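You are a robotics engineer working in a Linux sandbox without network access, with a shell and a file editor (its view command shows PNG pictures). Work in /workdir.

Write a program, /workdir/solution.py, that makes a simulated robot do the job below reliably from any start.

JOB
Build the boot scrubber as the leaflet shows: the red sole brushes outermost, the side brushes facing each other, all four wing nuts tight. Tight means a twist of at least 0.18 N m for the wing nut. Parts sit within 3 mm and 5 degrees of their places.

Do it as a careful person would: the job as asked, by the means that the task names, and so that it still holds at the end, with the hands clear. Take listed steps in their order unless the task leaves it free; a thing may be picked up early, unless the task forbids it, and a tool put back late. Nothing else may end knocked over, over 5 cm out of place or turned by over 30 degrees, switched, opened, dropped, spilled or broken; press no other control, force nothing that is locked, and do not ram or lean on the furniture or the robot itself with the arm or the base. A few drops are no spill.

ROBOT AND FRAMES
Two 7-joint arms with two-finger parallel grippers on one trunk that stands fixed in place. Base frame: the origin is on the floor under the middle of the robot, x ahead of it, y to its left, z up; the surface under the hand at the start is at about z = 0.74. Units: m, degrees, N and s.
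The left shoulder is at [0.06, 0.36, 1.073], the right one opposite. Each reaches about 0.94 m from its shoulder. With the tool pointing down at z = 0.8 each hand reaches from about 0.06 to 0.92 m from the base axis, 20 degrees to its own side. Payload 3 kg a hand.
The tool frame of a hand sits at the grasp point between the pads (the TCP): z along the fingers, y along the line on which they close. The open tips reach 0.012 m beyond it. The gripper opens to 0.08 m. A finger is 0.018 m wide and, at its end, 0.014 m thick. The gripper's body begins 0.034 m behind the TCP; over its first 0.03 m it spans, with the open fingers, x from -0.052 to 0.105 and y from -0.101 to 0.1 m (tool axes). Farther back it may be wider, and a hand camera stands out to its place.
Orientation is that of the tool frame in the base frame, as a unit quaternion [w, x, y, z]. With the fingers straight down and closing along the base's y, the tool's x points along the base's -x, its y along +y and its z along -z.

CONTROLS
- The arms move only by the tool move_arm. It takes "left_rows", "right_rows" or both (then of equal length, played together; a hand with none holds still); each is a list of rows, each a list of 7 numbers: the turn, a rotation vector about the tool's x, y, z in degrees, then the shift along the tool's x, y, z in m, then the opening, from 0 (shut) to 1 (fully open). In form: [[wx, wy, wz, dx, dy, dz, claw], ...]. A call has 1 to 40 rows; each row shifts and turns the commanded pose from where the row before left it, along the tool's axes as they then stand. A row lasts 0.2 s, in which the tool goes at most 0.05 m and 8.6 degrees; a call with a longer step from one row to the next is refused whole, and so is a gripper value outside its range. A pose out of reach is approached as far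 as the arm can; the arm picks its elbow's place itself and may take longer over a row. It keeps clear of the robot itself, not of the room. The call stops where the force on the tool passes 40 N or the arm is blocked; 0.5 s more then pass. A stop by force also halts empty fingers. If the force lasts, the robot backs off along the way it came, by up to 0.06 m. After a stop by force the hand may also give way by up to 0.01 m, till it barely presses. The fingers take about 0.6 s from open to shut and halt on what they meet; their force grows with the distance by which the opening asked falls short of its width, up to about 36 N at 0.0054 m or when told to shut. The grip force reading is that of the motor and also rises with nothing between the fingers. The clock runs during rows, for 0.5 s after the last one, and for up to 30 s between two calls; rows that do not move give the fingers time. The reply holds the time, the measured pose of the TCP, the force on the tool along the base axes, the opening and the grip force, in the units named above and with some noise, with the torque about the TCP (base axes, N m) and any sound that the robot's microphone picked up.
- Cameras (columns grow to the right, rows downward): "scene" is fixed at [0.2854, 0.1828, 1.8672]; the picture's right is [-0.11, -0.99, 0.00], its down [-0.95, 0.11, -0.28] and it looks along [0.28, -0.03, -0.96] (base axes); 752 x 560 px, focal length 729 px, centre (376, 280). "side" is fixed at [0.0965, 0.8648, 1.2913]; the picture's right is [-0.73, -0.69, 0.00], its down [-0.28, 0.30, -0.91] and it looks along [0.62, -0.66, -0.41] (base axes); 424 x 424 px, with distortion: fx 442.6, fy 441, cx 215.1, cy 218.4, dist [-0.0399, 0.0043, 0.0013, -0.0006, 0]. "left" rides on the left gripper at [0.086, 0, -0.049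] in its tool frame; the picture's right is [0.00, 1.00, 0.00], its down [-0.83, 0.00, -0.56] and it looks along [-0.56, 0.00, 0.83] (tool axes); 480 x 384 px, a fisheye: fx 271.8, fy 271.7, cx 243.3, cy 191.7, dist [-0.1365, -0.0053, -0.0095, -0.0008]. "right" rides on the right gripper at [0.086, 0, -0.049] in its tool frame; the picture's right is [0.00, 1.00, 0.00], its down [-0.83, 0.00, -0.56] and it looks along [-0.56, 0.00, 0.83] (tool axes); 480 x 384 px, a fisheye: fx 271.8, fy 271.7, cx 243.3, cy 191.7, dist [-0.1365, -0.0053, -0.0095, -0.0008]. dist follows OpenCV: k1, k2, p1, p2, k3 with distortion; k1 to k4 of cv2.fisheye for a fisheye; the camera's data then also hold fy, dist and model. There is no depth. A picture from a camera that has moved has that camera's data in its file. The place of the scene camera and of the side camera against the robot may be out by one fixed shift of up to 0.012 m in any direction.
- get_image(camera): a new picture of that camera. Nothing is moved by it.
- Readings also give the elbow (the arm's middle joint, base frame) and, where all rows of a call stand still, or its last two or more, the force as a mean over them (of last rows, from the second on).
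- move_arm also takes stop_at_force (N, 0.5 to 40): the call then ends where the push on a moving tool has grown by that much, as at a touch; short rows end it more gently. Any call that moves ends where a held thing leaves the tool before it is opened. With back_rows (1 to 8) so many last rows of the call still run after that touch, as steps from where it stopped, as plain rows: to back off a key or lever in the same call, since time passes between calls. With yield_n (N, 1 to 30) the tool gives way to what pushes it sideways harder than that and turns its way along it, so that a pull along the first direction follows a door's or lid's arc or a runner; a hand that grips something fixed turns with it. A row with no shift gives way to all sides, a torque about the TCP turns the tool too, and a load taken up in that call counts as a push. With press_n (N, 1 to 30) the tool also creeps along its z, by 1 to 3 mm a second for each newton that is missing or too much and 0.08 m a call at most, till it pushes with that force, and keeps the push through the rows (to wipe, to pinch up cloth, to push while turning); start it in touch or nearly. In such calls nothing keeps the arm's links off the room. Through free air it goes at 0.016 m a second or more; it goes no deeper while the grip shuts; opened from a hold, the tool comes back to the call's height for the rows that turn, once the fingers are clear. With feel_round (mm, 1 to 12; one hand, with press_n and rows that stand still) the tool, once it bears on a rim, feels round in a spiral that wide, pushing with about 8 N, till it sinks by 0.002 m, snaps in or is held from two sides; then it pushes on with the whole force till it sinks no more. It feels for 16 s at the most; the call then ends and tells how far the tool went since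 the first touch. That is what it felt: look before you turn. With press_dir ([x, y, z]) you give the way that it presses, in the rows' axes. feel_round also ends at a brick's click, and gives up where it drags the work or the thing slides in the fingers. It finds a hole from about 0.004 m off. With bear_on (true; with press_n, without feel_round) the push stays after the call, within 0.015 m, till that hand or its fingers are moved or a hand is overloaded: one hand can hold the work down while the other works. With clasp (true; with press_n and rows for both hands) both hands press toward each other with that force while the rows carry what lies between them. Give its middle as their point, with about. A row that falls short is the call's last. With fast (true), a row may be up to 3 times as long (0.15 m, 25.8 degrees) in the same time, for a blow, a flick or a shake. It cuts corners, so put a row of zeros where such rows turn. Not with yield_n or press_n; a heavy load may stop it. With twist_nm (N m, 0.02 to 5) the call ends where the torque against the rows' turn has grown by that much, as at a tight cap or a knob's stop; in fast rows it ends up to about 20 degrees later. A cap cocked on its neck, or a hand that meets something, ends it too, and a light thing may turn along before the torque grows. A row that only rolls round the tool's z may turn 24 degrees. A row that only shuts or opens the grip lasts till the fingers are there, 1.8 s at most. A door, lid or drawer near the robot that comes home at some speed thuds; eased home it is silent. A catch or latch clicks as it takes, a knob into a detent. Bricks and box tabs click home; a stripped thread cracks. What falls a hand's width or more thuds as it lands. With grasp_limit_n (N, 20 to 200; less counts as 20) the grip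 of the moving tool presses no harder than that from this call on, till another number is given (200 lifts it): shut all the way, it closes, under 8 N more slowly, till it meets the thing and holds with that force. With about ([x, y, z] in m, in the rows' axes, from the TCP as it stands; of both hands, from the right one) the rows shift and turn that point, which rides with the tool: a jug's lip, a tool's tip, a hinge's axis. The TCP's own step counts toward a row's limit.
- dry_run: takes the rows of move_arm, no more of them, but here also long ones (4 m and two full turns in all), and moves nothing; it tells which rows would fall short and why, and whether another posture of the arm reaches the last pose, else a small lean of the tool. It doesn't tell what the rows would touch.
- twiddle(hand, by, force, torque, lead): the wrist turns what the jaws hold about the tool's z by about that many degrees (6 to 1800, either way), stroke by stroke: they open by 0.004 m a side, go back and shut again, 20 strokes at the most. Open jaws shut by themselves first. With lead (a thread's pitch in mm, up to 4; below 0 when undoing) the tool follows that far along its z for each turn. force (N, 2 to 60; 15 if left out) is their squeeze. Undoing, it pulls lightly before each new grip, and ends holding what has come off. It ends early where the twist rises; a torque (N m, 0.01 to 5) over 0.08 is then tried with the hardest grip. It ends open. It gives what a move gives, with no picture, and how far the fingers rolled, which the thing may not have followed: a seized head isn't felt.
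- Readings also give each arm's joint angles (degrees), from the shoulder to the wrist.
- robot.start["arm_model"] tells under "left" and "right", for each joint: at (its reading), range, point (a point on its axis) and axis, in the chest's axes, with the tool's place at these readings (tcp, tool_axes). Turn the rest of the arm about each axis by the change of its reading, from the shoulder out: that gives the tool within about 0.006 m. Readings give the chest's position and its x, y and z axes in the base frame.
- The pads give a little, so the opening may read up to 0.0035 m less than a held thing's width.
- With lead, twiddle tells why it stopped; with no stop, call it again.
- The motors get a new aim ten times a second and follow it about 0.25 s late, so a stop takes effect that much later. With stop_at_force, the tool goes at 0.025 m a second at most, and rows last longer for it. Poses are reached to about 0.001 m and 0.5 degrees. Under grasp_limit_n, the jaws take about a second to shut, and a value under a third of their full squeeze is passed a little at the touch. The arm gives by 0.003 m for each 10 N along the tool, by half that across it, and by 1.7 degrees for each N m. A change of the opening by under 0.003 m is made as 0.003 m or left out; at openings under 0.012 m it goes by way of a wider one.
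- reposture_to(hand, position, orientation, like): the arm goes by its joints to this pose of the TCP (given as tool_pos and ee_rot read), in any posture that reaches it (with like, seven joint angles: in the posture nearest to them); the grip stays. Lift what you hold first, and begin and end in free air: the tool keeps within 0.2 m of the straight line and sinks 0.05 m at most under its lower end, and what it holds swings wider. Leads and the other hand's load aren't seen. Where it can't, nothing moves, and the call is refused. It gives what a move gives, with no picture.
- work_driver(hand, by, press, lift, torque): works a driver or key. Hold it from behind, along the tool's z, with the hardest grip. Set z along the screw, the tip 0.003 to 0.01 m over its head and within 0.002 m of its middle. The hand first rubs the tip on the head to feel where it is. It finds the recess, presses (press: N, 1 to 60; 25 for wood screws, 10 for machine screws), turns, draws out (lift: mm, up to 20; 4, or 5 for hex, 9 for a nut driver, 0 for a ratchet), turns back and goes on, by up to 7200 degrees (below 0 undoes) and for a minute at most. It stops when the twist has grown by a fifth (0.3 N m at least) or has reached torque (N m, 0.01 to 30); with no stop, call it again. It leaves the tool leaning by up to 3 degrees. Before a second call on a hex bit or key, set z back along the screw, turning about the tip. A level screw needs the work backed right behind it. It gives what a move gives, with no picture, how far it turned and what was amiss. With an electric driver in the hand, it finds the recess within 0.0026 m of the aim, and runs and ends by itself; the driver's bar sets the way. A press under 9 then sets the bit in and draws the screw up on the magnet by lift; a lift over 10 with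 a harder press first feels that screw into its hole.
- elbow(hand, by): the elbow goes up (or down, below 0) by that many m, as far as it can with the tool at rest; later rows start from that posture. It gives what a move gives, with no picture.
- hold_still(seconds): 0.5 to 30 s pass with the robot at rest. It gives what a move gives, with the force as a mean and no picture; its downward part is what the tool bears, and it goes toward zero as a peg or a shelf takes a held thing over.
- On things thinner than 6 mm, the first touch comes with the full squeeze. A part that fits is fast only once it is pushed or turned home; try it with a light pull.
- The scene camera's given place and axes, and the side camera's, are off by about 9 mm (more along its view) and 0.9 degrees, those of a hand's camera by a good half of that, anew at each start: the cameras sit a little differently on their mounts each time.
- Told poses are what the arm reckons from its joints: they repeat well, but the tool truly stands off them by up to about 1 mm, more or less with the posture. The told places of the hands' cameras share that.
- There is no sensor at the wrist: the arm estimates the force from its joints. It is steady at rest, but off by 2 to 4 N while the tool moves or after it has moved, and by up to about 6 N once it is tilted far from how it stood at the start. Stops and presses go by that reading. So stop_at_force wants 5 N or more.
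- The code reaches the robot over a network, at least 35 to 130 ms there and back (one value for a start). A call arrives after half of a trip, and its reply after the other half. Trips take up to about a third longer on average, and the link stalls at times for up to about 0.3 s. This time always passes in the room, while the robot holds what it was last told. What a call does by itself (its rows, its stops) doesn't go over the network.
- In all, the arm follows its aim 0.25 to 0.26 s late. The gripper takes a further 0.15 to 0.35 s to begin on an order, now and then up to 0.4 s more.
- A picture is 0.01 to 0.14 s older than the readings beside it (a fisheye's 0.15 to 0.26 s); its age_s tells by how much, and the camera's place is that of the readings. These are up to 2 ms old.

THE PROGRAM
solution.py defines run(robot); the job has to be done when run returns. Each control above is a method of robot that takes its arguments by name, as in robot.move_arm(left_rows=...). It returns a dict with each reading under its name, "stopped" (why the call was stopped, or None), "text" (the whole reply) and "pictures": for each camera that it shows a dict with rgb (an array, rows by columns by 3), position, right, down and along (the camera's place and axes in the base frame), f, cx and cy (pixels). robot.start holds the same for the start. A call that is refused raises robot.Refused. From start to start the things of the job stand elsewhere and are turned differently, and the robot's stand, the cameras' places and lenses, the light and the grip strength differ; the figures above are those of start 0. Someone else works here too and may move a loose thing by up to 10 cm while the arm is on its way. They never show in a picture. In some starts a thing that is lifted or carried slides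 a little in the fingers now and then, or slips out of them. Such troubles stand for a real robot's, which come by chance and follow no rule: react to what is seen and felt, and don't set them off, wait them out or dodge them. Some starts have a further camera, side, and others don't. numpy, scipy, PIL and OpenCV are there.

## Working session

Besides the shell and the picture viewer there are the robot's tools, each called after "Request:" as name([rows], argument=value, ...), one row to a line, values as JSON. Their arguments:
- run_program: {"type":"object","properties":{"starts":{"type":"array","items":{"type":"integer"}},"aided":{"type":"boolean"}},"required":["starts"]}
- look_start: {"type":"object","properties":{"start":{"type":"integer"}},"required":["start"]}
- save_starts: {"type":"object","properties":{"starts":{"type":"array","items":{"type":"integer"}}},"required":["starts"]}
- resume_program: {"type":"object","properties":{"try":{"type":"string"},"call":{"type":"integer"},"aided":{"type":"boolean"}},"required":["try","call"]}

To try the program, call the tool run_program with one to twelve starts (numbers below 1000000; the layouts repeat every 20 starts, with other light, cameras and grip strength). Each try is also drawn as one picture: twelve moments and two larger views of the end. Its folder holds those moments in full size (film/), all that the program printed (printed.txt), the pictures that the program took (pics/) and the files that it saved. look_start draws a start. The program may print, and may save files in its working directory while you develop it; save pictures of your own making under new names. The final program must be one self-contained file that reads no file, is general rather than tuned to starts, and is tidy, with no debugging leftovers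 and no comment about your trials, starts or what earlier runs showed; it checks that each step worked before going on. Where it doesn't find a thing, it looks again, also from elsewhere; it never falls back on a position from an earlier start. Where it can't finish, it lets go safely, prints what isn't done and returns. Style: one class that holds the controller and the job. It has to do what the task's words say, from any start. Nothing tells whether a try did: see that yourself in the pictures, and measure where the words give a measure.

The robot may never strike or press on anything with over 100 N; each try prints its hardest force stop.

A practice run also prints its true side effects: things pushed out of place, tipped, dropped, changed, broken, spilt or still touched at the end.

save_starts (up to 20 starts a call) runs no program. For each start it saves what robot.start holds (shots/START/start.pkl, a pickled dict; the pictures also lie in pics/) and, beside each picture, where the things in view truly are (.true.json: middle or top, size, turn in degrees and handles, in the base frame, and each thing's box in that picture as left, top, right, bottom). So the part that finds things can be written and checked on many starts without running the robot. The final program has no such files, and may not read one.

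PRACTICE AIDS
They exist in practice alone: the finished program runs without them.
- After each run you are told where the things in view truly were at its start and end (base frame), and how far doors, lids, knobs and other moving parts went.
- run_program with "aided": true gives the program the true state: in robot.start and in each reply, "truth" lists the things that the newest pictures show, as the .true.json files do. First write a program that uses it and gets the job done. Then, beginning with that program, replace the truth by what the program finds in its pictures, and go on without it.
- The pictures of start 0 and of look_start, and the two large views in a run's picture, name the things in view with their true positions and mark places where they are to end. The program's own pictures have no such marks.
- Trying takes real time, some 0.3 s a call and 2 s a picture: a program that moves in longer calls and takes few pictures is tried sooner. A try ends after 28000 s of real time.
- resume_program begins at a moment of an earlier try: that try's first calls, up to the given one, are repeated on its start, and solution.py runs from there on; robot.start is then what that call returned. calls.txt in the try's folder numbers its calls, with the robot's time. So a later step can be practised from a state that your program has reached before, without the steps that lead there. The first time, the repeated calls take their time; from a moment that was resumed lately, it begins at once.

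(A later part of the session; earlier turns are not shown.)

```bash
cd /workdir; sed -n 420,440p src/m_job.py; cat tools/harness.py tools/rec.py tools/dev.py; grep -n "" runs/013_start1/calls2.txt | sed -n 30,48p | cut -c1-420
```

```text
                    self.survey()
                if not self.fitted:
                    self.fetch_base()
                self.steps_left()[0][1]()
                failures = 0
            except self.troubles as trouble:
                print(f"Could not {self.steps_left()[0][0]}: {trouble}.")
                failures, self.surveyed = failures + 1, False
                self.let_go()
            if failures == TRIES or not self.steps_left():
                break
        for hand in HANDS:
            with suppress(*self.troubles):
                self.park(hand)
        undone = [name for name, _ in self.steps_left()]
        print(f"Not done: {', '.join(undone)}." if undone else "The boot scrubber is built.")


def run(robot):
    Scrubber(robot).build()
import sys, pickle, time; sys.path.insert(0,'/workdir/tools')
import rec
cv2.setNumThreads(1)
np.set_printoptions(precision=1,suppress=True,linewidth=200)
def show(T): return f"{T[:3,3]*1000}{Rotation.from_matrix(T[:3,:3]).as_rotvec(degrees=True)}"
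def _note(self,*a): print('%.0f c%d p%d'%(self.reading['clock'],self.robot.n,self.robot.np),*[round(float(x),3) if isinstance(x,(float,np.floating)) else x for x in a],flush=True)
Scrubber.note=_note
def _state(self):
    light=lambda t:t and dict(kind=t.kind,pose=t.pose,merit=t.merit)
    with open('states.pkl','ab') as f:
        pickle.dump(dict(call=self.robot.n,pics=self.robot.np,mount=self.mount,wood=self.wood,base=light(self.base),scenery=list(map(light,self.scenery)),loose=list(map(light,self.loose)),
            fitted=[vars(p) for p in self.fitted],held={h:light(t) for h,t in self.held.items()},seen=self.base_seen_by,shoulder=self.shoulder),f)
def _wrap(name):
    f=getattr(Scrubber,name)
    def g(self,*a,**k):
        self.robot.tag=name; _state(self); r=f(self,*a,**k)
        if name=='survey': self.note('survey',' '.join('%s%.0f'%(t.kind[:2],100*t.merit) for t in [self.base]+self.scenery+self.loose),'cpu',round(time.process_time()))
        if name=='install': self.note('======',a[0],len(self.fitted),'cpu',round(time.process_time()))
        return r
    setattr(Scrubber,name,g)
for n in ('survey','install','measure_base','inspect','pick','insert','lay_down','pass_over','tighten','fetch_base','check_hold'): _wrap(n)
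def nut_truth(s,hand):
    t=s.robot.r.get_image(camera=hand).get('truth') or []; p=s.tool(hand)[:3,3]
    return [(x['centre'],x['yaw'],x['foot_top_z']) for x in t if x['name']=='wing nut' and np.linalg.norm(x['centre']-p)<.04]
def _note2(self,*a):
    if a[0]=='twiddle' and 'truth' in self.robot.start: a=(*a,nut_truth(self,min(HANDS,key=lambda h:self.aim[h][2,3])))
    _note(self,*a)
Scrubber.note=_note2
def probe(s):
    for nut in [p for p in s.fitted if p.kind==NUT][:2]:
        hand=s.base_seen_by; start=s.stroke_start(hand,nut.place)
        tool=lambda yaw:pose((s.base.pose@nut.pose)[:3,3]+16*MM*Z)@turn(Z,yaw)@DOWN
        yaw=start+30-(start+30-heading((s.base.pose@nut.pose)[:3,0]))%180
        s.opening[hand]=.046; s.travel(hand,shift(z=.025)@tool(yaw)); s.feel_towards(hand,tool(yaw)); s.note('probe',nut_truth(s,hand))
        for k in range(1,8):
            s.set_fingers(hand,0); s.move(hand,tool(yaw-10*k)); a=s.robot.hold_still(seconds=1); s.set_fingers(hand,.046); b=s.robot.hold_still(seconds=1)
            d=a[hand+'_ft_torque'][2]-b[hand+'_ft_torque'][2]
            s.note('probe',k,d,a[hand+'_width'],nut_truth(s,hand))
            if abs(d)>.33: break
        s.rise(hand,.025); s.measure_base(hand)
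    for hand in HANDS: s.park(hand)
def job(r):
    s=Scrubber(r); s.build()
    if PROBE and not s.steps_left(): probe(s)
PROBE=True
def run(robot): rec.main(job,robot)
"""development wrapper: records pictures and calls, sends prints to out.txt"""
import pickle, sys, time, traceback, numpy as np
class Rec:
    def __init__(s,robot):
        s.r=robot; s.start=robot.start; s.Refused=robot.Refused; s.last=robot.start; s.n=0; s.np=0; s.tag=''; s.t0=time.time()
        s.f=open('log.pkl','wb'); s.calls=open('calls2.txt','w',buffering=1); s.truth=robot.start.get('truth')
        pickle.dump(dict(start={k:v for k,v in robot.start.items() if k!='pictures'}),s.f)
    def __getattr__(s,name):
        def f(**k):
            r=getattr(s.r,name)(**k); s.n+=1
            if name=='get_image':
                c=k['camera']; d=dict(r['pictures'][c]); s.truth=r.get('truth')
                d.update(cam=c,tag=s.tag,truth=s.truth,call=s.n,read={a:b for a,b in s.last.items() if a not in('pictures','truth','text','arm_model')})
                pickle.dump(d,s.f); s.f.flush(); print(s.n,'pic',c,'#%d'%s.np,s.tag,file=s.calls); s.np+=1
            elif name=='dry_run': print(s.n,name,r['text'][:150],file=s.calls)
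            else:
                s.last=r; h=k.get('hand') or ('left' if 'left_rows' in k else 'right')
                extra={a:b for a,b in r.items() if a not in s.start and a!='truth' and 'allow' not in a and 'mean' not in a}
                print(s.n,r['clock'],name,h[0],len(k.get(h+'_rows',[])),{a:b for a,b in k.items() if 'rows' not in a or a=='back_rows'} or '',r[h+'_tool_pos'],'w',r[h+'_width'],r[h+'_grasp_force'],'F',r[h+'_contact_force'],'T',r[h+'_ft_torque'],(r['stopped'] or '')[:90],extra or '',file=s.calls)
            return r
        return f
def main(fn,robot):
    out=sys.stdout; sys.stdout=open('out.txt','w',buffering=1); r=Rec(robot)
    try: fn(r)
    except Exception: traceback.print_exc(file=sys.stdout); print('CRASH',traceback.format_exc()[-200:],file=out)
    print('real %.0f s, cpu %.0f s, calls %d, pics %d'%(time.time()-r.t0,time.process_time(),r.n,r.np)); sys.stdout=out
import pickle, sys, glob, time
_src=''.join(open(f).read() for f in sorted(glob.glob('/workdir/src/[a-z]_*.py')))
exec(compile(_src,'solution_all','exec'))
np.set_printoptions(precision=2,suppress=True,linewidth=200)
def load(r): return pickle.load(open(f'/workdir/runs/{r}/log.pkl','rb'))
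def mkview(d,mount=NOMINAL_MOUNT):
    v=make_view(d,mount,d['read'][d['cam']+'_width']); v.tag=d['tag']; v.hand=d['cam']; v.truth=d['truth']; return v
def overlay(view,items,zoom=3,crop=None,gain=1.3,match=None):
    im=cv2.resize(np.clip(view.rgb*gain,0,255).astype(np.uint8),None,fx=zoom,fy=zoom,interpolation=cv2.INTER_CUBIC)[:,:,::-1].copy()
    allp=[]
    for m,T in items:
        px=project(view,visible_edges(view,m,T)[0]); allp.append(px)
        for p in px: cv2.circle(im,tuple(int(round(v*16)) for v in (p+.5)*zoom-.5),12,(255,0,255),-1,cv2.LINE_AA,4)
    if crop:
        allp=np.vstack(allp); c=(allp.min(0)+allp.max(0))/2 if len(allp) else view.centre
        im=cv2.getRectSubPix(im,crop,tuple(float(round(x)) for x in c*zoom))
    return im
def grid(ims,n):
    ims=list(ims)
    while len(ims)%n: ims.append(np.zeros_like(ims[0]))
    return np.vstack([np.hstack(ims[i:i+n]) for i in range(0,len(ims),n)])
def load(r):
    f=open(glob.glob(f'/workdir/runs/{r}/log.pkl')[0],'rb'); x=pickle.load(f)
    if isinstance(x,list): return x
    out=[]; load.start=x['start']
    while True:
        try: out.append(pickle.load(f))
        except Exception: return out
def run_of(i): return ('007' if i<10 else '008')+f'_start{i}'
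def truth_of(i): return pickle.load(open(f'/workdir/runs/{run_of(i)}/truth.pkl','rb'))

KIND={'scrubber base':('base',0,(0,0,55)),'soft sole brush':('yellow sole brush',0,(0,0,16)),'stiff sole brush':('red sole brush',0,(0,0,16)),'clamp bar':('clamp bar',90,(0,0,5)),'side brush':('side brush',-90,(0,14,18)),'spacer':('spacer',0,(0,0,11)),'wing nut':('wing nut',0,(0,0,9.5))}
def truth_pose(t,tilt=None):
    f,dy,c=KIND[t['name']]
    return pose(t['centre'])@turn(Z,t['yaw'])@(tilt if tilt is not None else turn(X,t['tilt']))@turn(Z,dy)@shift(*(-np.array(c)*MM))
def show(T): return f"{T[:3,3]*1000} rv {Rotation.from_matrix(T[:3,:3]).as_rotvec(degrees=True)}"
CAL=pickle.load(open('/workdir/v/cal2.pkl','rb'))[1]
def views_of(i,tags=('survey',),nominal=False):
    return [mkview(d,NOMINAL_MOUNT if nominal else CAL[(i,d['cam'])][0]) for d in load(run_of(i)) if tags is None or d['tag'] in tags]
def cviews(i,tags=('survey',),nominal=False):
    W={}
    for d in load(run_of(i)):
        if d['tag']=='survey': W.setdefault(d['cam'],[]).append(wood_colour(d['rgb']))
    V=views_of(i,tags,nominal)
    for v in V: read_colours(v,np.median(W[v.hand],0))
    return V
def classpic(v):
    cols=dict(wood=(60,100,140),mat=(40,50,70),tan=(255,0,255),green=(0,160,0),brown=(0,60,255),yellow=(0,255,255),red=(0,0,160),black=(160,0,0),pale=(150,255,150),grey=(255,255,255),steel=(255,255,0),dark=(255,100,0),paper=(200,200,255))
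    c=v.colours.astype(np.float32)/255; k=c.argmax(0)
    return (np.array([cols[n] for n in COLOURS])[k]*c.max(0)[...,None]*(.4+.6*v.clear[...,None])).astype(np.uint8)
def drawmap(V,things,z=.752,cell=.002,box=(1.0,.3,.62,-.62),labels=True):
    xs=np.arange(box[0],box[1],-cell); ys=np.arange(box[2],box[3],-cell)
    P=np.stack([*np.meshgrid(xs,ys,indexing='ij'),np.full((len(xs),len(ys)),z)],-1); acc=0;W=0
    for v in V:
        px=project(v,apply(inverse(v.camera),P.reshape(-1,3))).reshape(len(xs),-1,2); ok=sample(v.clear.astype(np.float32),px)>.99
        r=P-v.camera[:3,3]; w=ok*(np.abs(r[...,2])/np.linalg.norm(r,axis=-1))**40+1e-30
        acc=acc+sample(v.rgb,px)*w[...,None]; W=W+w
    im=(acc/W[...,None]).astype(np.uint8)[:,:,::-1].copy()
    f=lambda p:np.column_stack([(box[2]-p[:,1])/cell,(box[0]-p[:,0])/cell]).round().astype(np.int32)
    for t in things:
        for b in t.model.solids: cv2.polylines(im,[cv2.convexHull(f(apply(t.pose,b.corners)))],True,(255,0,255) if t.kind!=NUT else (255,255,0),1)
        if labels: cv2.putText(im,'%.0f'%(100*t.merit),tuple(int(x) for x in f(t.pose[None,:3,3])[0]+[8,-6]),0,.4,(255,255,255))
    return im
def compare(i,things):
    out=[]
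    for t in truth_of(i):
        k=KIND[t['name']][0]; c=[x for x in things if x.kind==k]
        C=np.array(t['centre']); cen=np.array(KIND[t['name']][2])*MM
        if not c: out.append((k,None,None)); continue
        x=min(c,key=lambda x:np.linalg.norm(apply(x.pose,cen)-C)); e=(apply(x.pose,cen)-C)/MM
        tl=angle_between(x.pose[:3,2],Z); dt=min(abs(tl-t['tilt']),abs(180-tl-t['tilt']) if k in(BAR,SPACER,SIDE) else 999)
        out.append((k,e,dt))
    return out

def states(r):
    f=open(f'/workdir/runs/{r}/states.pkl','rb'); out=[]
    while True:
        try: out.append(pickle.load(f))
        except Exception: return out
def state_at(S,call):
    s=[x for x in S if x['call']<=call][-1]; mk=lambda t:t and thing_at(t['kind'],t['pose'],t['merit'])
    o=Record(**s); o.base=mk(s['base']); o.scenery=list(map(mk,s['scenery'])); o.loose=list(map(mk,s['loose'])); o.held={h:mk(t) for h,t in s['held'].items()}
    o.fitted=[Record(**p) for p in s['fitted']]
    o.assembly=[o.base]+[thing_at(p.kind,o.base.pose@p.pose) for p in o.fitted] if o.base else []
    o.things=o.assembly+o.scenery+o.loose
    return o
def view_at(L,k,s):
    d=L[k]; v=mkview(d,s.mount[d['cam']]); read_colours(v,s.wood[d['cam']]); v.call=d['call']
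    if s.held[d['cam']]: v.held=[(s.held[d['cam']].model.solids,v.tool@s.held[d['cam']].pose)]
    return v
def pics(run,ks,zoom=1,cls=True):
    L=load(run); S=states(run); ims=[]
    for k in ks:
        s=state_at(S,L[k]['call']); v=view_at(L,k,s)
        items=[(t.model,t.pose) for t in s.things if t.kind not in (LEAFLET,)]+[(t.model,v.tool@t.pose) for t in [s.held[v.hand]] if t]
        ims.append(overlay(v,items,zoom,gain=1.0))
        if cls: ims.append(cv2.resize(classpic(v),None,fx=zoom,fy=zoom))
    return ims
30:30 pic left #12 survey
31:31 51.6 move_arm l 13  [0.7509, -0.0138, 0.9749] w 0.0801 0.0 F [-1.0, -3.8, 0.4] T [0.37, -0.21, -0.03]  
32:32 pic left #13 survey
33:33 73.2 move_arm l 17  [0.3291, 0.5002, 1.0496] w 0.0801 0.1 F [1.4, -5.0, 1.1] T [0.51, 0.18, 0.05]  
34:34 78.7 reposture_to l 0 {'hand': 'left', 'position': [0.3291, 0.5002, 1.0496], 'orientation': [0.003, 0.001, 1.0, -0.001], 'like': [-27, -30, 0, 155, 0, 60, -27]} [0.3294, 0.4999, 1.0497] w 0.0801 0.1 F [-0.4, -4.9, 1.6] T [0.48, -0.14, -0.13]  
35:35 83.0 move_arm l 18  [0.7331, -0.0732, 0.9658] w 0.0801 0.1 F [-0.1, -2.2, 0.9] T [0.13, -0.22, -0.06]  
36:36 pic left #14 measure_base
37:37 86.2 move_arm l 12  [0.7502, -0.0182, 0.9656] w 0.0801 0.1 F [-1.0, -5.1, 0.9] T [0.59, -0.24, -0.13]  
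38:38 pic left #15 measure_base
39:39 87.6 move_arm l 8  [0.7579, -0.0483, 0.9443] w 0.06 0.1 F [-0.1, -3.6, 1.1] T [0.4, -0.08, -0.12]  {'left hand out of reach, approached as far as the arm can': 'row 2 (row 2: the arm is stretched; short by 0.027 m and 3.0 degrees)'}
40:40 92.6 move_arm l 20  [0.4599, 0.3806, 0.9717] w 0.0801 0.1 F [-0.1, -4.3, 0.6] T [0.4, -0.19, -0.18]  
41:41 pic left #16 survey
42:42 95.1 move_arm l 9  [0.739, 0.3794, 0.9677] w 0.0801 0.2 F [1.3, -3.3, -0.3] T [0.31, -0.04, -0.21]  
43:43 pic left #17 survey
44:44 97.6 move_arm l 9  [0.7411, 0.0695, 0.9712] w 0.0801 0.0 F [0.0, -3.5, 1.6] T [0.37, -0.06, -0.11]  
45:45 pic left #18 survey
46:46 100.2 move_arm l 9  [0.459, 0.0705, 0.9699] w 0.0801 0.2 F [-1.0, -3.0, 1.4] T [0.24, -0.2, -0.16]  
47:47 pic left #19 survey
48:48 103.5 move_arm l 13  [0.3296, 0.4993, 1.0498] w 0.0801 0.1 F [-0.3, -3.8, 0.8] T [0.27, -0.15, 0.0]  
```

```bash
cd /workdir; cat src/a_geom.py src/b_models.py src/f_grips.py
```

```text
"""Builds the boot scrubber shown on the leaflet with a two-armed robot.

Every part is found with the hand cameras: colours propose it, and the edges of its known shape
fix its pose. Grips are chosen by checking reach and clearance against a model of the table.
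"""
from contextlib import suppress
from functools import lru_cache, partial
from itertools import product
from types import SimpleNamespace as Record

import cv2
import numpy as np
from scipy.spatial import ConvexHull
from scipy.spatial.transform import Rotation

MM = 0.001
TABLE = 0.740
X, Y, Z = np.eye(3)
HANDS = ("left", "right")


# ---------------------------------------------------------------- poses (4 x 4 matrices)

def pose(position=(0, 0, 0), rotation=np.eye(3)):
    matrix = np.eye(4)
    matrix[:3, :3], matrix[:3, 3] = rotation, position
    return matrix


def shift(x=0.0, y=0.0, z=0.0):
    return pose((x, y, z))


def turn(axis, degrees):
    return pose(rotation=Rotation.from_rotvec(np.radians(degrees) * np.asarray(axis, float)).as_matrix())


def nudge(step):
    """The pose of a step (a shift, then a rotation vector in radians), or of each of a stack of steps."""
    step = np.array(step, float)
    matrix = np.broadcast_to(np.eye(4), step.shape[:-1] + (4, 4)).copy()
    matrix[..., :3, :3], matrix[..., :3, 3] = Rotation.from_rotvec(step[..., 3:]).as_matrix(), step[..., :3]
    return matrix


def inverse(matrix):
    return pose(-matrix[:3, :3].T @ matrix[:3, 3], matrix[:3, :3].T)


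def apply(matrix, points):
    """Points moved by a pose, or by each of a stack of poses."""
    offset = matrix[..., :3, 3]
    return points @ np.swapaxes(matrix[..., :3, :3], -1, -2) + (offset if matrix.ndim == 2 else offset[:, None])


def unit(vector):
    return vector / (np.linalg.norm(vector, axis=-1, keepdims=True) + 1e-12)


def rotation_vector(a, b):
    """The turn from pose a to pose b about a's axes, in degrees."""
    return Rotation.from_matrix(a[:3, :3].T @ b[:3, :3]).as_rotvec(degrees=True)


def distance(a, b):
    return float(np.linalg.norm(a[:3, 3] - b[:3, 3]))


def angle(a, b):
    return float(np.linalg.norm(rotation_vector(a, b)))


def angle_between(u, v):
    return float(np.degrees(np.arccos(np.clip(unit(u) @ unit(v), -1, 1))))


def heading(vector):
    return float(np.degrees(np.arctan2(vector[1], vector[0])))


DOWN = turn(Y, 180)


# ---------------------------------------------------------------- shapes: unions of convex solids

def solid(corners, material="", edges=True):
    """The convex hull of corners given in mm."""
    corners = np.asarray(corners, float) * MM
    hull = ConvexHull(corners)
    planes = np.unique(hull.equations.round(7), axis=0)
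    return Record(corners=corners, hull=hull, normals=planes[:, :3], offsets=planes[:, 3],
                  material=material, edges=edges, middle=corners.mean(0),
                  radius=np.linalg.norm(corners - corners.mean(0), axis=1).max())


def box(xs, ys, zs, material="", edges=True):
    return solid(list(product(xs, ys, zs)), material, edges)


def circle(x, y, z, radius, count=24):
    a = np.arange(count) * 2 * np.pi / count
    return np.column_stack([x + radius * np.cos(a), y + radius * np.sin(a), np.full(count, z)])


def lathe(x, y, profile, material="", edges=True):
    """A round solid about an upright axis; the profile lists (z, radius)."""
    return solid(np.vstack([circle(x, y, z, radius) for z, radius in profile]), material, edges)


def depth_in(body, points):
    """How far points lie outside a solid (negative inside); too small only near its corners."""
    return (points @ body.normals.T + body.offsets).max(-1)


def edge_rows(solids, spacing):
    """Rows of point, tangent, the normals of both faces, whether the edge is a rounded one, and its solid."""
    rows = []
    for index, body in enumerate(solids):
        hull = body.hull
        for face, (corners, neighbours) in enumerate(zip(hull.simplices, hull.neighbors)):
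            for k, other in enumerate(neighbours):
                n1, n2 = hull.equations[face, :3], hull.equations[other, :3]
                if other < face or n1 @ n2 > 0.9999 or not body.edges:
                    continue
                a, b = body.corners[np.delete(corners, k)]
                count = max(1, round(np.linalg.norm(b - a) / (spacing * MM)))
                rows += [[*(a + t * (b - a)), *unit(b - a), *n1, *n2, n1 @ n2 > 0.9, index] for t in (np.arange(count) + 0.5) / count]
    return exposed(solids, np.array(rows))


def face_rows(solids, count):
    """Rows like those of edges, for about that many points spread evenly over the faces."""
    triangles = np.vstack([body.corners[body.hull.simplices] for body in solids])
    normals = np.vstack([body.hull.equations[:, :3] for body in solids])
    owners = np.concatenate([[index] * len(body.hull.simplices) for index, body in enumerate(solids)])
    areas = np.cumsum(np.linalg.norm(np.cross(triangles[:, 1] - triangles[:, 0], triangles[:, 2] - triangles[:, 0]), axis=1))
    which = np.searchsorted(areas, (np.arange(count) + 0.5) / count * areas[-1])
    u, v = (np.arange(count) * [[0.7548777], [0.5698403]] + 0.5) % 1
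    points = (np.column_stack([1 - u ** 0.5, u ** 0.5 * v, u ** 0.5 * (1 - v)])[..., None] * triangles[which]).sum(1)
    return exposed(solids, np.column_stack([points, normals[which], normals[which], normals[which], np.zeros(count), owners[which]]))


def exposed(solids, rows):
    lifted = rows[:, :3] + 0.1 * MM * (rows[:, 6:9] + rows[:, 9:12])
    return rows[np.all([depth_in(body, lifted) > 0 for body in solids], axis=0)]


def shape(solids, holes=(), spacing=3.0, rests=(), symmetries=(), fittings=()):
    """A thing's solids with points on their edges and faces.

    Holes are (x, y, z, radius, +1 on top or -1 below), rests are the attitudes in which it can lie, symmetries are
    the turns about its middle that leave it the same, and fittings are solids that count only as obstacles.
    """
    edges, faces = edge_rows(solids, spacing), face_rows(solids, 160)
    rim = edges[np.random.default_rng(0).permutation(len(edges))[:120]]
    rim[:, :3] += unit(rim[:, 6:9] + rim[:, 9:12]) * (spacing + 1) * MM
    patches = np.vstack([faces, rim])
    patches = patches[[bool(solids[int(index)].material) for index in patches[:, 13]]]
    for x, y, z, radius, side in holes:
        edges = np.vstack([edges] + [[*((np.array([x, y, z]) + radius * point) * MM), *np.cross(Z, point), *(side * Z), *(side * Z), 0, -1]
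                                     for point in circle(0, 0, 0, 1, 16)])
    corners = np.vstack([body.corners for body in solids])
    middle = (corners.min(0) + corners.max(0)) / 2
    return Record(solids=solids, obstacles=[*solids, *fittings], corners=corners, middle=middle, size=np.ptp(corners, axis=0),
                  points=edges[:, :3], tangents=edges[:, 3:6], faces=(edges[:, 6:9], edges[:, 9:12]), rounded=edges[:, 12] > 0,
                  patches=patches.astype(np.float32), materials=[solids[int(index)].material for index in patches[:, 13]],
                  rests=[np.eye(4), *rests], symmetries=[pose(middle) @ s @ pose(-middle) for s in (np.eye(4), *symmetries)])


def hidden_by(solids, eye, points, margin=0.0):
    """Which points cannot be seen from the eye; all in the frame of the solids."""
    hidden = np.zeros(len(points), bool)
    rays = points - eye
    lengths = np.linalg.norm(rays, axis=1)
    rays = rays / lengths[:, None]
    for body in solids:
        to_body = body.middle - eye
        near = np.flatnonzero(to_body @ to_body - (rays @ to_body) ** 2 < (body.radius + 2 * abs(margin)) ** 2)
        if len(near) == 0:
            continue
        slope = rays[near] @ body.normals.T
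        slope[np.abs(slope) < 1e-9] = 1e-9
        crossing = (margin - body.offsets - body.normals @ eye) / slope
        enter = np.where(slope < 0, crossing, 0).max(1)
        leave = np.where(slope > 0, crossing, np.inf).min(1)
        hidden[near] |= (enter < leave) & (enter < lengths[near] - 0.5 * MM)
    return hidden


# ---------------------------------------------------------------- the robot's hand

NOMINAL_MOUNT = pose((0.086, 0, -0.049)) @ turn(Y, -34.2) @ turn(Z, 90)
LENS_RADIUS = 238
OPENING = 0.08
FINGER_TIP = 12 * MM
ARM_LENGTH, WRIST_BACK, WRIST_ASIDE = 0.7194, 0.207, 0.088
WRIST_MIDDLE = {"left": -45, "right": 45}
WRIST_RANGE = 164

HAND_SOLIDS = [
    solid([(x, y, z) for z, half in ((-34, 20), (-45, 22), (-105, 24)) for x in (-half, half) for y in (-103, 103)]),
    box((-52, -20), (-16, 16), (-86, -44)),
    solid([(x, y, z) for x, z in ((68, -60), (89, -46), (112, -70), (90, -86)) for y in (-13, 13)]),
    solid([(x, y, z) for x, z in ((20, -92), (20, -105), (80, -68), (85, -81)) for y in (-7, 7)]),
    lathe(0, 0, [(-85, 33), (-105, 47), (-260, 55)]),
    solid(np.vstack([circle(x, y, z, 25, 8) for x, y in ((0, 0), (-48, -48), (-48, 48), (48, 48), (48, -48)) for z in (-105, -155)])),
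]


def finger_solids(width, tip=FINGER_TIP / MM, pad=7.0):
    gap = width / MM / 2
    knuckle = ((9.5, 7.5, -pad), (9.5, 15, -pad), (10.5, 17.5, -23), (10.5, 26, -23))
    return [body for s in (1, -1) for body in (
        box((-9, 9), (s * gap, s * (gap + 14)), (-pad, tip)),
        solid([(a * x, s * (gap + y), z) for x, y, z in knuckle for a in (1, -1)]),
        box((-10.5, 10.5), (s * (gap + 11.5), s * (gap + 26)), (-36, -23)))]


@lru_cache(maxsize=None)
def gripper_solids(width):
    """What a hand hides from its own camera."""
    return finger_solids(width, tip=9) + HAND_SOLIDS[:1]


def finger_lines(count=10):
    """Points and tangents along the clear edges of both open fingers."""
    ends = np.array([(8.7, 49.1, 6.7, 8.8, 49.2, -4.8), (9.7, 40.2, 9.0, 9.7, 48.1, 9.2), (8.8, 54.2, 5.4, 8.8, 54.3, -4.6),
                     (9.7, 56.9, -8.8, 10.1, 65.1, -21.8), (7.0, 47.6, -5.8, -7.0, 48.2, -5.1),
                     (-8.2, 42.1, -5.2, -8.1, 47.7, -5.4), (-9.3, 50.2, -9.8, -9.5, 55.4, -19.2)]).reshape(-1, 2, 3) * MM
    rows = [(*(a + t * (b - a)), *unit(b - a)) for a, b in np.vstack([ends, ends * [1, -1, 1]])
            for t in (np.arange(count) + 0.5) / count]
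    return np.hsplit(np.array(rows), 2)


# ---------------------------------------------------------------- the parts, each as it stands in the scrubber

BASE, YELLOW, RED, BAR, SPACER, SIDE, NUT = (
    "base", "yellow sole brush", "red sole brush", "clamp bar", "spacer", "side brush", "wing nut")
LEAFLET, WIDE_MAT, SQUARE_MAT = "leaflet", "wide mat", "square mat"
MAT_TOP = TABLE + 8.7 * MM
STUDS = [(x, y) for x in (85, -85) for y in (46, -46)]
SLOTS = (23, -23, 69, -69)
STUD_TOP, RIB_TOP = 110 * MM, 22 * MM
THREAD, PITCH = 5 * MM, 1 * MM  # how far a wing nut runs freely on its stud, and how far in a turn
WING = ((5, 2), (10, 2), (17, 11.5), (16, 17.7), (13, 19), (9, 18), (6.5, 11.3), (5, 9))
HALF_TURNS = [turn(axis, 180) for axis in (X, Y, Z)]
ON_SIDE = turn(X, 90)


def bores(xs, radius, height):
    return [(x, 0, z, radius, side) for x in xs for z, side in ((0, -1), (height, 1))]


def sole_brush(block, bristles):
    return shape([box((-95, 95), (-13, 13), (0, 14), block), box((-66, 66), (-12, 12), (14, 32), bristles, False)],
                 rests=[ON_SIDE, turn(X, 180)], symmetries=HALF_TURNS[2:])


SHAPES = {
    BASE: shape([box((-114.6, 114.6), (-99.6, 99.6), (1, 11.7), "green")]
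                + [lathe(x, y, [(91.7, 2.9), (109, 2.9)]) for x, y in STUDS]
                + [lathe(x, y, [(11.7, 3), (91.7, 3)], edges=False) for x, y in STUDS], symmetries=HALF_TURNS[2:],
                fittings=[box((-115, 115), (-100, 100), (0, 14))] + [lathe(x, y, [(14, 4), (110, 4)], "shade") for x, y in STUDS]
                + [box((s * 50, s * 65), (y + t * 14, y + t * 17), (14, 22)) for y in SLOTS for s in (1, -1) for t in (1, -1)]
                + [box((s * 96, s * 100), (y - 9, y + 9), (14, 22)) for y in SLOTS for s in (1, -1)]),
    YELLOW: sole_brush("yellow", "pale"),
    RED: sole_brush("red", "black"),
    BAR: shape([box((-85, 85), (-12.2, 12.2), (0, 10), "grey")], bores((46, -46), 3.3, 10), rests=[ON_SIDE], symmetries=HALF_TURNS),
    SPACER: shape([lathe(0, 0, [(0, 8.8), (22, 8.8)], "dark")], bores((0,), 3.2, 22), 2, [ON_SIDE], HALF_TURNS[:1]),
    SIDE: shape([box((-85, 85), (-12.2, 12.2), (0, 36), "tan"), box((-79, 79), (12.2, 40), (3, 33), "brown", False)],
                bores((46, -46), 3.4, 36), rests=[ON_SIDE, turn(X, -90)], symmetries=HALF_TURNS[1:2]),
    NUT: shape([lathe(0, 0, [(0, 7.1), (11.5, 7.1)], "steel")]
               + [solid([(s * x, y, z) for x, z in WING for y in (1.5, -1.5)], "steel") for s in (1, -1)],
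               bores((0,), 2.9, 11.5), 2, [ON_SIDE, turn(X, 135), turn(X, 180), turn(Y, 45)], HALF_TURNS[2:]),
    LEAFLET: shape([solid([(x + back, y, z) for x, z in ((2, 3), (112, 194)) for y in (-210, 210) for back in (0, 1)], "paper")], spacing=8,
                   fittings=[solid([(x, y, z) for x, z in ((-2, 0), (-2, 5), (157, 280), (300, 0)) for y in (-214, 214)], "shade")]),
    WIDE_MAT: shape([box((-131, 131), (-142, 142), (0, 8.7), "mat")], spacing=8, symmetries=HALF_TURNS[2:]),
    SQUARE_MAT: shape([box((-136, 136), (-135, 135), (0, 8.7), "mat")], spacing=8, symmetries=HALF_TURNS[2:]),
}

# The leaflet's steps in their order: where each kind of part sits on the base.
PLACES = {
    YELLOW: [shift(0, y * MM, 14 * MM) for y in SLOTS[:2]],
    RED: [shift(0, y * MM, 14 * MM) for y in SLOTS[2:]],
    BAR: [shift(side * 85 * MM, 0, 28 * MM) @ turn(Z, 90) for side in (1, -1)],
    SPACER: [shift(x * MM, y * MM, 38 * MM) for x, y in STUDS],
    SIDE: [shift(side * 85 * MM, 0, 60 * MM) @ turn(Z, side * 90) for side in (1, -1)],
    NUT: [shift(x * MM, y * MM, 96 * MM) for x, y in STUDS],
}


# ---------------------------------------------------------------- grips, and room for the hand

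# Pairs of a choice and its cost: clearance around the hand, how deep on the pads a part sits, and how much wider
# than the part the fingers open (all in mm).
CLEARANCES = ((7, 0.5), (4, 1.5), (2, 4), (1, 12), (0, np.inf))
DEPTHS = ((11, 0), (8, 0.2), (6, 0.5), (4.4, 1), (3.2, 2), (2.2, 6))
SLACKS = ((16, 0), (10, 1), (6, 3), (4, 6))
GRIP_HEIGHT = {YELLOW: 11, RED: 11, BAR: 7, SPACER: 14, SIDE: 24, NUT: 7.5}


def outline(solids, spacing):
    """Points on the edges of solids and on those of their faces that look along z."""
    faces = face_rows(solids, int(sum(body.hull.area for body in solids) / (spacing * MM) ** 2))
    return np.vstack([faces[faces[:, 8] > 0.3, :3], faces[::8, :3], *(body.corners for body in solids)])


PALM_POINTS = outline(HAND_SOLIDS, 4)


@lru_cache(maxsize=None)
def hand_points(opening, width):
    """Points on the hand with its fingers opened by so many mm, and on the way of their tips to another width."""
    fingers = finger_solids(opening * MM)
    tips = [(x, side * y, FINGER_TIP / MM) for x in np.linspace(-9, 9, 7) for side in (1, -1)
            for y in np.linspace(width / 2 + 0.5, opening / 2 + 14, 9)]
    return np.vstack([PALM_POINTS, edge_rows(fingers, 3)[:, :3], *(body.corners for body in fingers), np.array(tips) * MM])


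def room_maps(heights):
    return [(widened(heights, radius), cost) for radius, cost in CLEARANCES]


def crowding(maps, points):
    """The cost of how near points come to what stands on the table."""
    cost = 0
    for heights, price in maps:
        points = points[points[:, 2] < heights[cells(points)] + 2 * MM]
        if len(points) == 0:
            break
        cost = price
    return cost


def is_long(kind):
    return SHAPES[kind].size[0] > 0.1


def upright(thing):
    """That one of the thing's equivalent poses in which it stands most nearly upright."""
    return max((thing.pose @ symmetry for symmetry in thing.model.symmetries), key=lambda placed: round(placed[2, 2], 3))


def tilt_of(thing):
    return angle_between(upright(thing)[:3, 2], Z)


def hold_on(kind, up, closing, along=0.0, pitch=0.0, depth=11.0):
    """The tool's pose in a part's frame when it comes from one side of the part and closes along a direction."""
    contact = SHAPES[kind].middle.copy()
    if kind == NUT and abs(closing[2]) < 0.5:
        contact[2] = (13 if abs(closing[0]) > 0.5 else GRIP_HEIGHT[NUT]) * MM
    elif up[2] > 0.9:
        contact[2] = GRIP_HEIGHT[kind] * MM
    elif abs(closing[2]) > 0.5 and kind != NUT:
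        contact += 5.7 * MM * up
    down = unit(closing * (up @ closing) - up)
    aside = max(0, 9 - depth) * np.clip(pitch / 35, -1, 1) * MM
    return (pose(contact, np.column_stack([np.cross(closing, down), closing, down])) @ shift(x=along) @ turn(Y, pitch)
            @ shift(aside, 0, depth * MM - FINGER_TIP))


def grips(thing):
    """The ways to take hold of a thing, the plainest first. The fingers may come rolled, and then turn it straight."""
    placed, long = upright(thing), is_long(thing.kind)
    up = placed[:3, :3].T @ (upright_axis(placed) if upright_axis(placed)[2] > 0.9 else Z)
    closings = [side * axis for axis in np.eye(3) for side in (1, -1) if abs(axis @ up) < 0.45 and thing.model.size @ axis < 0.07]
    if thing.kind == SPACER and up[2] > 0.9:
        closings = list(circle(0, 0, 0, 1))
    alongs = [(step * 14 * MM, max(step, -3 * step)) for step in range(-4, 5)] if long else [(0, 0)]
    pitches = [(pitch, abs(pitch) / 10) for pitch in (0, 12, -12, 24, -24) + (() if long else (36, 42))]
    rolls = [(roll, abs(roll)) for roll in ((0, 7, -7, 14, -14) if long else (0,))]
    for choices in sorted(product(alongs, pitches, DEPTHS, rolls), key=lambda choices: sum(cost for _, cost in choices)):
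        (along, pitch, depth, roll), costs = zip(*choices)
        for closing in closings:
            hold = hold_on(thing.kind, up, closing, along, pitch, depth)
            yield Record(held=thing_at(thing.kind, inverse(hold)), tool=placed @ hold @ turn(X, roll), cost=sum(costs),
                         width=round(np.ptp(thing.model.corners @ closing) / MM))


def landing(held, width):
    """The cost and the pose, over the origin of the table's top, with which the tool best sets a held part down."""
    options = []
    for pitch in range(-30, 49, 6):
        tool = turn(Y, pitch) @ DOWN
        part = thing_at(held.kind, tool @ held.pose)
        tilt, bottom = tilt_of(part), lowest(part.model, part.pose)
        fall = max(0, bottom + 2.5 * MM - apply(tool, hand_points(width, width))[:, 2].min())
        askew = angle_between(upright_axis(part.pose), Z) * (5 if is_long(held.kind) else 1)
        cost = 20 * round(tilt / 90) + (askew / 10) ** 2 + fall / MM + abs(pitch) / 30
        options.append((cost, pose([*-middle_of(part)[:2], fall - bottom]) @ tool))
    return min(options, key=lambda option: option[0])


def can_pass_over(held):
    """Whether a long part is held level and far enough towards one end for the other hand to take the other."""
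    return is_long(held.kind) and abs(held.pose[0, 0]) > 0.995 and middle_of(held)[0] < -40 * MM


def is_at(thing, seat):
    """Whether a part is where a pose would have it, as nearly as pictures tell."""
    if is_long(thing.kind):
        corners = thing.model.solids[0].corners
        return any(np.abs(apply(inverse(seat) @ thing.pose @ symmetry, corners) - corners).max() < 4 * MM for symmetry in thing.model.symmetries)
    offset = (inverse(seat) @ upright(thing))[:3, 3]
    return np.hypot(*offset[:2]) < 3 * MM and -3 * MM < offset[2] < (8 if thing.kind == NUT else 3) * MM and tilt_of(thing) < 12


def gap_between(thing, other):
    """About how far apart two things lie."""
    points = apply(inverse(other.pose) @ thing.pose, np.vstack([thing.model.points, thing.model.corners]))
    return min(depth_in(body, points).min() for body in other.model.solids)
```

```bash
cd /workdir; cat src/c_vision.py src/d_find.py
```

```text
# ---------------------------------------------------------------- pictures

EDGE_CONTRAST = 0.05


def project(view, points):
    """Pixels of points in the camera's frame."""
    radius = np.hypot(points[..., 0], points[..., 1]) + 1e-12
    theta = np.arctan2(radius, points[..., 2])
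    t2, k = np.minimum(theta, 1.15) ** 2, view.dist
    scale = theta * (1 + t2 * (k[0] + t2 * (k[1] + t2 * (k[2] + t2 * k[3])))) / radius
    return points[..., :2] * scale[..., None] * view.focal + view.centre


def in_picture(view, pixels, border=3):
    height, width = view.rgb.shape[:2]
    return ((np.linalg.norm(pixels - view.centre, axis=-1) < LENS_RADIUS - border) & (pixels[..., 1] > border)
            & (pixels[..., 1] < height - 1 - border) & (pixels[..., 0] > border) & (pixels[..., 0] < width - 1 - border))


def sample(image, pixels):
    """The image's values at an array of pixels with two leading dimensions."""
    pixels = pixels.astype(np.float32)
    return cv2.remap(image, pixels[..., 0], pixels[..., 1], cv2.INTER_LINEAR, borderMode=cv2.BORDER_REPLICATE)


def gradient_of(rgb):
    """The image's slopes to the right and downward, relative to its brightness."""
    smooth = cv2.GaussianBlur(rgb.astype(np.float32), (0, 0), 0.7)
    level = cv2.GaussianBlur(smooth.mean(2), (0, 0), 3)[..., None] + 25
    return [cv2.Scharr(smooth, -1, dx, 1 - dx, scale=1 / 32) / level for dx in (1, 0)]


def make_view(picture, mount, width):
    """A hand camera's picture with the tool's pose, the camera's true pose and the image's gradients."""
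    axes = Rotation.from_matrix(np.column_stack([picture[k] for k in ("right", "down", "along")])).as_matrix()
    tool = pose(picture["position"], axes) @ inverse(NOMINAL_MOUNT)
    return Record(rgb=picture["rgb"], gradient=gradient_of(picture["rgb"]), tool=tool, camera=tool @ mount, width=width, held=[],
                  focal=np.float32([picture["f"], picture["fy"]]), centre=np.float32([picture["cx"], picture["cy"]]),
                  dist=np.float32(picture["dist"]))


def unhidden(view, points, blockers=()):
    """Which points of the base frame lie in the picture, clear of the hand, of what it holds and of the blockers."""
    seen = in_picture(view, project(view, apply(inverse(view.camera), points)))
    for solids, where in [(gripper_solids(round(view.width, 3)), view.tool), *view.held, *blockers]:
        into = inverse(where)
        seen[seen] = ~hidden_by(solids, apply(into, view.camera[:3, 3]), apply(into, points[seen]), 0.8 * MM)
    return seen


def visible_edges(view, model, placed, blockers=()):
    """The points and tangents, in the camera's frame, of those edges of a placed model that a view shows."""
    local = inverse(view.camera) @ placed
    eye = inverse(local)[:3, 3]
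    sight = unit(eye - model.points)
    f1, f2 = ((sight * normals).sum(1) for normals in model.faces)
    index = np.flatnonzero(np.where(model.rounded, f1 * f2 < 0, np.maximum(f1, f2) > 0.08))
    index = index[unhidden(view, apply(placed, model.points[index]), blockers)]
    index = index[~hidden_by(model.solids, eye, model.points[index], -0.05 * MM)]
    return apply(local, model.points[index]), model.tangents[index] @ local[:3, :3].T


def pixels_and_normals(view, points, tangents):
    pixels = project(view, points)
    along = project(view, points + 0.1 * MM * tangents) - pixels
    return pixels, unit(along[:, ::-1] * [1, -1])


def edge_strength(view, pixels, normals):
    """The contrast across an edge at pixels (points by places by 2), less half of that along it."""
    gx, gy = (sample(g, pixels) for g in view.gradient)
    nx, ny = normals[:, 0, None, None], normals[:, 1, None, None]
    across = np.linalg.norm(gx * nx + gy * ny, axis=-1)
    return np.maximum(across - 0.5 * np.linalg.norm(gx * ny - gy * nx, axis=-1), 0)


def match_edges(view, points, tangents, reach):
    """For each edge point: the offset to the image's edge (pixels), its weight, and its slope with the point."""
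    pixels, normals = pixels_and_normals(view, points, tangents)
    offsets = np.arange(-2 * reach - 1, 2 * reach + 1.1, 0.5)
    strength = edge_strength(view, pixels[:, None] + offsets[:, None] * normals[:, None], normals)
    before, here, after = strength[:, :-2], strength[:, 1:-1], strength[:, 2:]
    merit = here / (here + EDGE_CONTRAST) * np.exp(-0.5 * (offsets[1:-1] / reach) ** 2) * (here > before) * (here >= after)
    best = (np.arange(len(points)), merit.argmax(1))
    fine = 0.25 * (after[best] - before[best]) / np.maximum(2 * here[best] - before[best] - after[best], 1e-9)
    weight = here[best] ** 2 / (here[best] ** 2 + EDGE_CONTRAST ** 2) * (merit[best] > 0)
    slope = np.column_stack([((project(view, points + 1e-5 * axis) - pixels) * normals).sum(1) / 1e-5 for axis in np.eye(3)])
    return offsets[1:-1][best[1]] + np.clip(fine, -0.25, 0.25), weight, slope


def edge_equations(view, points, tangents, reach, pivot):
    """Rows of offset, weight, slopes with a step of the thing about the pivot, and slopes with one of the camera."""
    if len(points) == 0:
        return np.zeros((0, 14))
    offset, weight, slope = match_edges(view, points, tangents, reach)
    outside = slope @ view.camera[:3, :3].T
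    return np.column_stack([offset, weight, outside, np.cross(apply(view.camera, points) - pivot, outside),
                            -slope, np.cross(slope, points)])


def solve_robustly(jacobian, offset, weight, stiffness, strain, scale):
    """The step that explains the offsets, held back by springs that are already strained."""
    step = np.zeros(jacobian.shape[1])
    for width in (3 * scale, 1.5 * scale, scale, scale):
        w = weight / (1 + ((offset - jacobian @ step) / width) ** 2) ** 2
        normal = jacobian.T @ (jacobian * w[:, None]) + stiffness
        step = np.linalg.solve(normal, jacobian.T @ (w * offset) - stiffness @ strain)
    return step


def springs(shifts, turns, frame=np.eye(4)):
    """The stiffness that lets a pose give by so many mm and degrees along and about the axes of a frame."""
    axes = np.kron(np.eye(2), frame[:3, :3])
    return axes * np.concatenate([np.multiply(shifts, MM), np.radians(turns)]) ** -2.0 @ axes.T


def stepped(placed, step, pivot):
    return pose(pivot) @ nudge(step) @ pose(-pivot) @ placed


def refine(views, model, placed, stiffness, reaches=(3, 2, 1), blockers=()):
    """The pose near the given one at which the model's edges lie on those in the views."""
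    strain = np.zeros(6)
    for reach in reaches:
        pivot = apply(placed, model.middle)
        rows = np.vstack([edge_equations(view, *visible_edges(view, model, placed, blockers), reach, pivot) for view in views])
        step = solve_robustly(rows[:, 2:8], rows[:, 0], rows[:, 1], stiffness, strain, max(0.6, reach / 2.5))
        placed, strain = stepped(placed, step, pivot), strain + step
    return placed


def slid(views, model, placed, way, span, blockers=()):
    """The pose shifted along a way, by up to the span, to where the model's edges meet the most contrast."""
    shifts, merit = np.linspace(-span, span, 41)[:, None] * way, np.zeros(41)
    for view in views:
        points, tangents = visible_edges(view, model, placed, blockers)
        if len(points):
            pixels = project(view, points[:, None] + shifts @ view.camera[:3, :3])
            strength = edge_strength(view, pixels, pixels_and_normals(view, points, tangents)[1])
            merit += (strength / (strength + EDGE_CONTRAST)).sum(0)
    return pose(shifts[merit.argmax()] * merit.any()) @ placed


def mount_from_fingers(view):
    """A first guess at the camera's true place, from where its picture shows the open fingers."""
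    points, tangents = finger_lines(5)
    points, tangents = apply(inverse(NOMINAL_MOUNT), points), tangents @ NOMINAL_MOUNT[:3, :3]
    across = np.arange(-12, 12.1, 0.8)
    shifts = np.array(list(product(across, across, np.arange(-24, 24.1, 1.5)))) * MM
    normals = pixels_and_normals(view, points, tangents)[1]
    merit = np.concatenate([np.sqrt(edge_strength(view, project(view, points[:, None] - part), normals)).mean(0)
                            for part in np.array_split(shifts, 8)])
    return NOMINAL_MOUNT @ pose(shifts[merit.argmax()])


def calibrate(views, fingers, mount, base):
    """The camera's mount and the base's pose that fit both the views of the base and the view of the fingers."""
    stiffness = np.diag(np.concatenate([np.diag(springs((20, 20, 0.5), (0.05, 0.05, 10))), np.diag(springs([5] * 3, [0.5] * 3))]))
    strain = np.zeros(12)
    for reach in (6, 4, 3, 2, 1.5, 1, 1):
        rows = []
        for view in views:
            view.camera = view.tool @ mount
            rows.append(edge_equations(view, *visible_edges(view, SHAPES["base"], base), reach, base[:3, 3]))
        points, tangents = finger_lines()
        own = edge_equations(fingers, apply(inverse(mount), points), tangents @ mount[:3, :3], min(reach, 2), base[:3, 3])
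        rows = np.vstack([*rows, own * np.repeat([1, 3, 0, 1], [1, 1, 6, 6])])
        step = solve_robustly(rows[:, 2:], rows[:, 0], rows[:, 1], stiffness, strain, max(0.6, reach / 2.5))
        base, mount, strain = stepped(base, step[:6], base[:3, 3]), mount @ nudge(step[6:]), strain + step
    return mount, base


# ---------------------------------------------------------------- finding things by their colours

# Middle and spread of red against green, blue against green and brightness, as logarithms relative to the table's wood.
COLOURS = {
    "wood": (0.0, 0.005, -0.1, 0.04, 0.035, 0.35), "mat": (-0.02, 0.14, -0.5, 0.04, 0.045, 0.3),
    "tan": (-0.01, -0.09, 0.0, 0.04, 0.045, 0.35), "green": (-0.66, 0.14, -0.5, 0.14, 0.08, 0.45),
    "brown": (0.07, 0.02, -1.1, 0.06, 0.1, 0.35), "yellow": (-0.01, -1.2, -0.3, 0.09, 0.35, 0.45),
    "red": (0.85, 0.27, -0.6, 0.18, 0.1, 0.4), "black": (0.0, 0.45, -1.8, 0.3, 0.15, 0.35),
    "pale": (-0.18, 0.2, -0.35, 0.06, 0.08, 0.35), "grey": (-0.25, 0.31, 0.15, 0.05, 0.06, 0.35),
    "steel": (-0.23, 0.33, -0.35, 0.06, 0.07, 0.4), "dark": (-0.21, 0.42, -1.1, 0.1, 0.1, 0.33),
    "paper": (-0.22, 0.22, 0.4, 0.05, 0.07, 0.3),
}
CHANNEL = {name: index for index, name in enumerate(COLOURS)}
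GROUNDS = ("wood", "mat", "tan", "green")
NEUTRALS = ("black", "pale", "grey", "steel", "dark", "paper", "shade")


def log_colours(rgb):
    red, green, blue = np.log(cv2.GaussianBlur(rgb.astype(np.float32), (0, 0), 0.8) + 6).transpose(2, 0, 1)
    return np.dstack([red - green, blue - green, (red + green + blue) / 3])


def wood_colour(rgb):
    colours = log_colours(rgb).reshape(-1, 3)[::7]
    colours = colours[(np.abs(colours[:, 0] - 0.28) < 0.18) & (np.abs(colours[:, 1] + 0.42) < 0.2)]
    return np.median(colours[colours[:, 2] > np.median(colours[:, 2])], axis=0)


def classify(rgb, wood):
    """For each material, how surely each pixel shows it rather than what things lie on, from 0 to 255."""
    red, blue, light = (log_colours(rgb) - wood).transpose(2, 0, 1).astype(np.float32)
    features = (red, blue - 0.12 * light, light)
    fits = np.array([1 / (1 + sum(((f - middle) / spread) ** 2 for f, middle, spread in zip(features, row, row[3:])) / 8)
                     for row in COLOURS.values()]) ** 2
    fits = fits * fits * fits
    ground = sum(fits[CHANNEL[name]] for name in GROUNDS)
    totals = np.array([ground if name in GROUNDS else ground + fits[CHANNEL[name]] for name in COLOURS])
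    return (255 * fits / (totals + 0.01)).astype(np.uint8)


def covered(view, blockers, margin):
    """The mask of those pixels of a view in which lists of solids, each with its pose, would show."""
    height, width = view.rgb.shape[:2]
    flat = (np.dstack(np.meshgrid(np.arange(1.5, width, 4), np.arange(1.5, height, 4))).reshape(-1, 2) - view.centre) / view.focal
    angles = np.linspace(0, 1.3, 60)
    radii = (project(view, np.column_stack([np.sin(angles), 0 * angles, np.cos(angles)]))[:, 0] - view.centre[0]) / view.focal[0]
    angles = np.interp(np.linalg.norm(flat, axis=1), radii, angles)[:, None]
    rays = np.hstack([unit(flat) * np.sin(angles), np.cos(angles)])
    mask = np.zeros(len(rays), bool)
    for solids, where in blockers:
        camera = inverse(where) @ view.camera
        mask |= hidden_by(solids, camera[:3, 3], apply(camera, rays), margin)
    return cv2.resize(mask.reshape(height // 4, -1).astype(np.uint8) * 255, (width, height)) > 127


def read_colours(view, wood):
    height, width = view.rgb.shape[:2]
    view.colours = classify(view.rgb, wood)
    view.clear = in_picture(view, np.dstack(np.meshgrid(np.arange(width), np.arange(height))))
    view.clear &= ~covered(view, [(gripper_solids(round(view.width, 3)), view.tool)], 2 * MM)


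def without(view, things, materials):
    """The view with the colours taken out that known things would lend to these materials."""
    alike = set(materials) | (set(NEUTRALS) if set(materials) & set(NEUTRALS) else set())
    solids = [([body for body in thing.model.obstacles if body.material in alike], thing.pose) for thing in things]
    return Record(**{**vars(view), "colours": view.colours * ~covered(view, solids, 1.5 * MM)})


def colours_at(view, points, channels):
    """How surely the view shows points of its frame in those materials, and whether it shows them at all."""
    height, width = view.clear.shape
    pixels = (project(view, points) + 0.5).astype(np.int32)
    index = np.clip(pixels[..., 1], 0, height - 1) * width + np.clip(pixels[..., 0], 0, width - 1)
    return view.colours.take(index + channels * (height * width)) / np.float32(255), view.clear.take(index)


def colour_plan(views, points, material):
    """How surely points are of a material, by the views that see them from nearest and from most nearly above."""
    total, weight = 0, 1e-3
    for view in views:
        rays = points - view.camera[:3, 3]
        value, seen = colours_at(view, rays @ view.camera[:3, :3], CHANNEL[material])
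        share = seen * (rays[..., 2] ** 2 / (rays ** 2).sum(-1)) ** 4
        total, weight = total + share * value, weight + share
    return total / weight


def likeness(views, model, poses):
    """For each pose, how well the views show the model's materials on its faces and not around them, from 0 to 1."""
    if len(poses) > 1000:
        return np.concatenate([likeness(views, model, part) for part in np.array_split(poses, len(poses) // 1000 + 1)])
    points, normals = model.patches[:, :3], (model.patches[:, 6:9], model.patches[:, 9:12])
    around = (normals[0] != normals[1]).any(1)
    channels = np.array([CHANNEL[name] for name in model.materials], np.int32)
    groups = np.column_stack([around] + [(channels == c) & ~around for c in np.unique(channels)]).astype(np.float32)
    mirrors = (channels == CHANNEL["steel"]) & ~around  # steel shows its own colour only where it faces up
    shown = np.where(mirrors, np.clip(2 * poses[:, 2, :3] @ normals[0].T, 0.1, 1), 1).astype(np.float32)
    total = weight = 0
    for view in views:
        local = (inverse(view.camera) @ poses).astype(np.float32)
        eye = -(local[:, :3, 3, None] * local[:, :3, :3]).sum(1)
        span = np.linalg.norm(eye - model.middle, axis=1, keepdims=True).astype(np.float32)
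        f1, f2 = (eye @ n.T - (points * n).sum(1) for n in normals)
        value, seen = colours_at(view, apply(local, points), channels)
        share = np.where(around, f1 * f2 < 0, np.maximum(f1, 0) / span) * seen * shown / span ** 3
        total, weight = total + (share * value) @ groups, weight + share @ groups
    faces = total[:, 1:] / (weight[:, 1:] + 0.05 * weight[:, 1:].sum(1, keepdims=True) + 20)
    return faces.prod(1) ** (1 / faces.shape[1]) * (1 - total[:, 0] / (weight[:, 0] + 1))


def edge_support(views, model, placed, blockers=()):
    """The share of the model's edges that the views show where they should be."""
    rows = np.vstack([edge_equations(view, *visible_edges(view, model, placed, blockers), 1, placed[:3, 3]) for view in views])
    share = np.linalg.norm(rows[:, 2:5], axis=1) ** 2
    return float(share @ (rows[:, 1] * np.exp(-0.5 * rows[:, 0] ** 2)) / (share.sum() + 1e7))


def tufts(views, placed):
    """How clearly the views show the streaks of bristles where a side brush at this pose would have them."""
    top = 18 + 15 * np.sign(placed[2, 2])
    points, strengths = apply(placed, np.array(list(product(range(-75, 75), (17, 21, 25), [top]))) * MM), [0]
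    for view in views:
        local = apply(inverse(view.camera), points[unhidden(view, points)])
        if len(local):
            pixels, normals = pixels_and_normals(view, local, placed[:3, 1] @ view.camera[:3, :3])
            strengths += list(edge_strength(view, pixels[:, None], normals)[:, 0])
    return np.mean(strengths)
```

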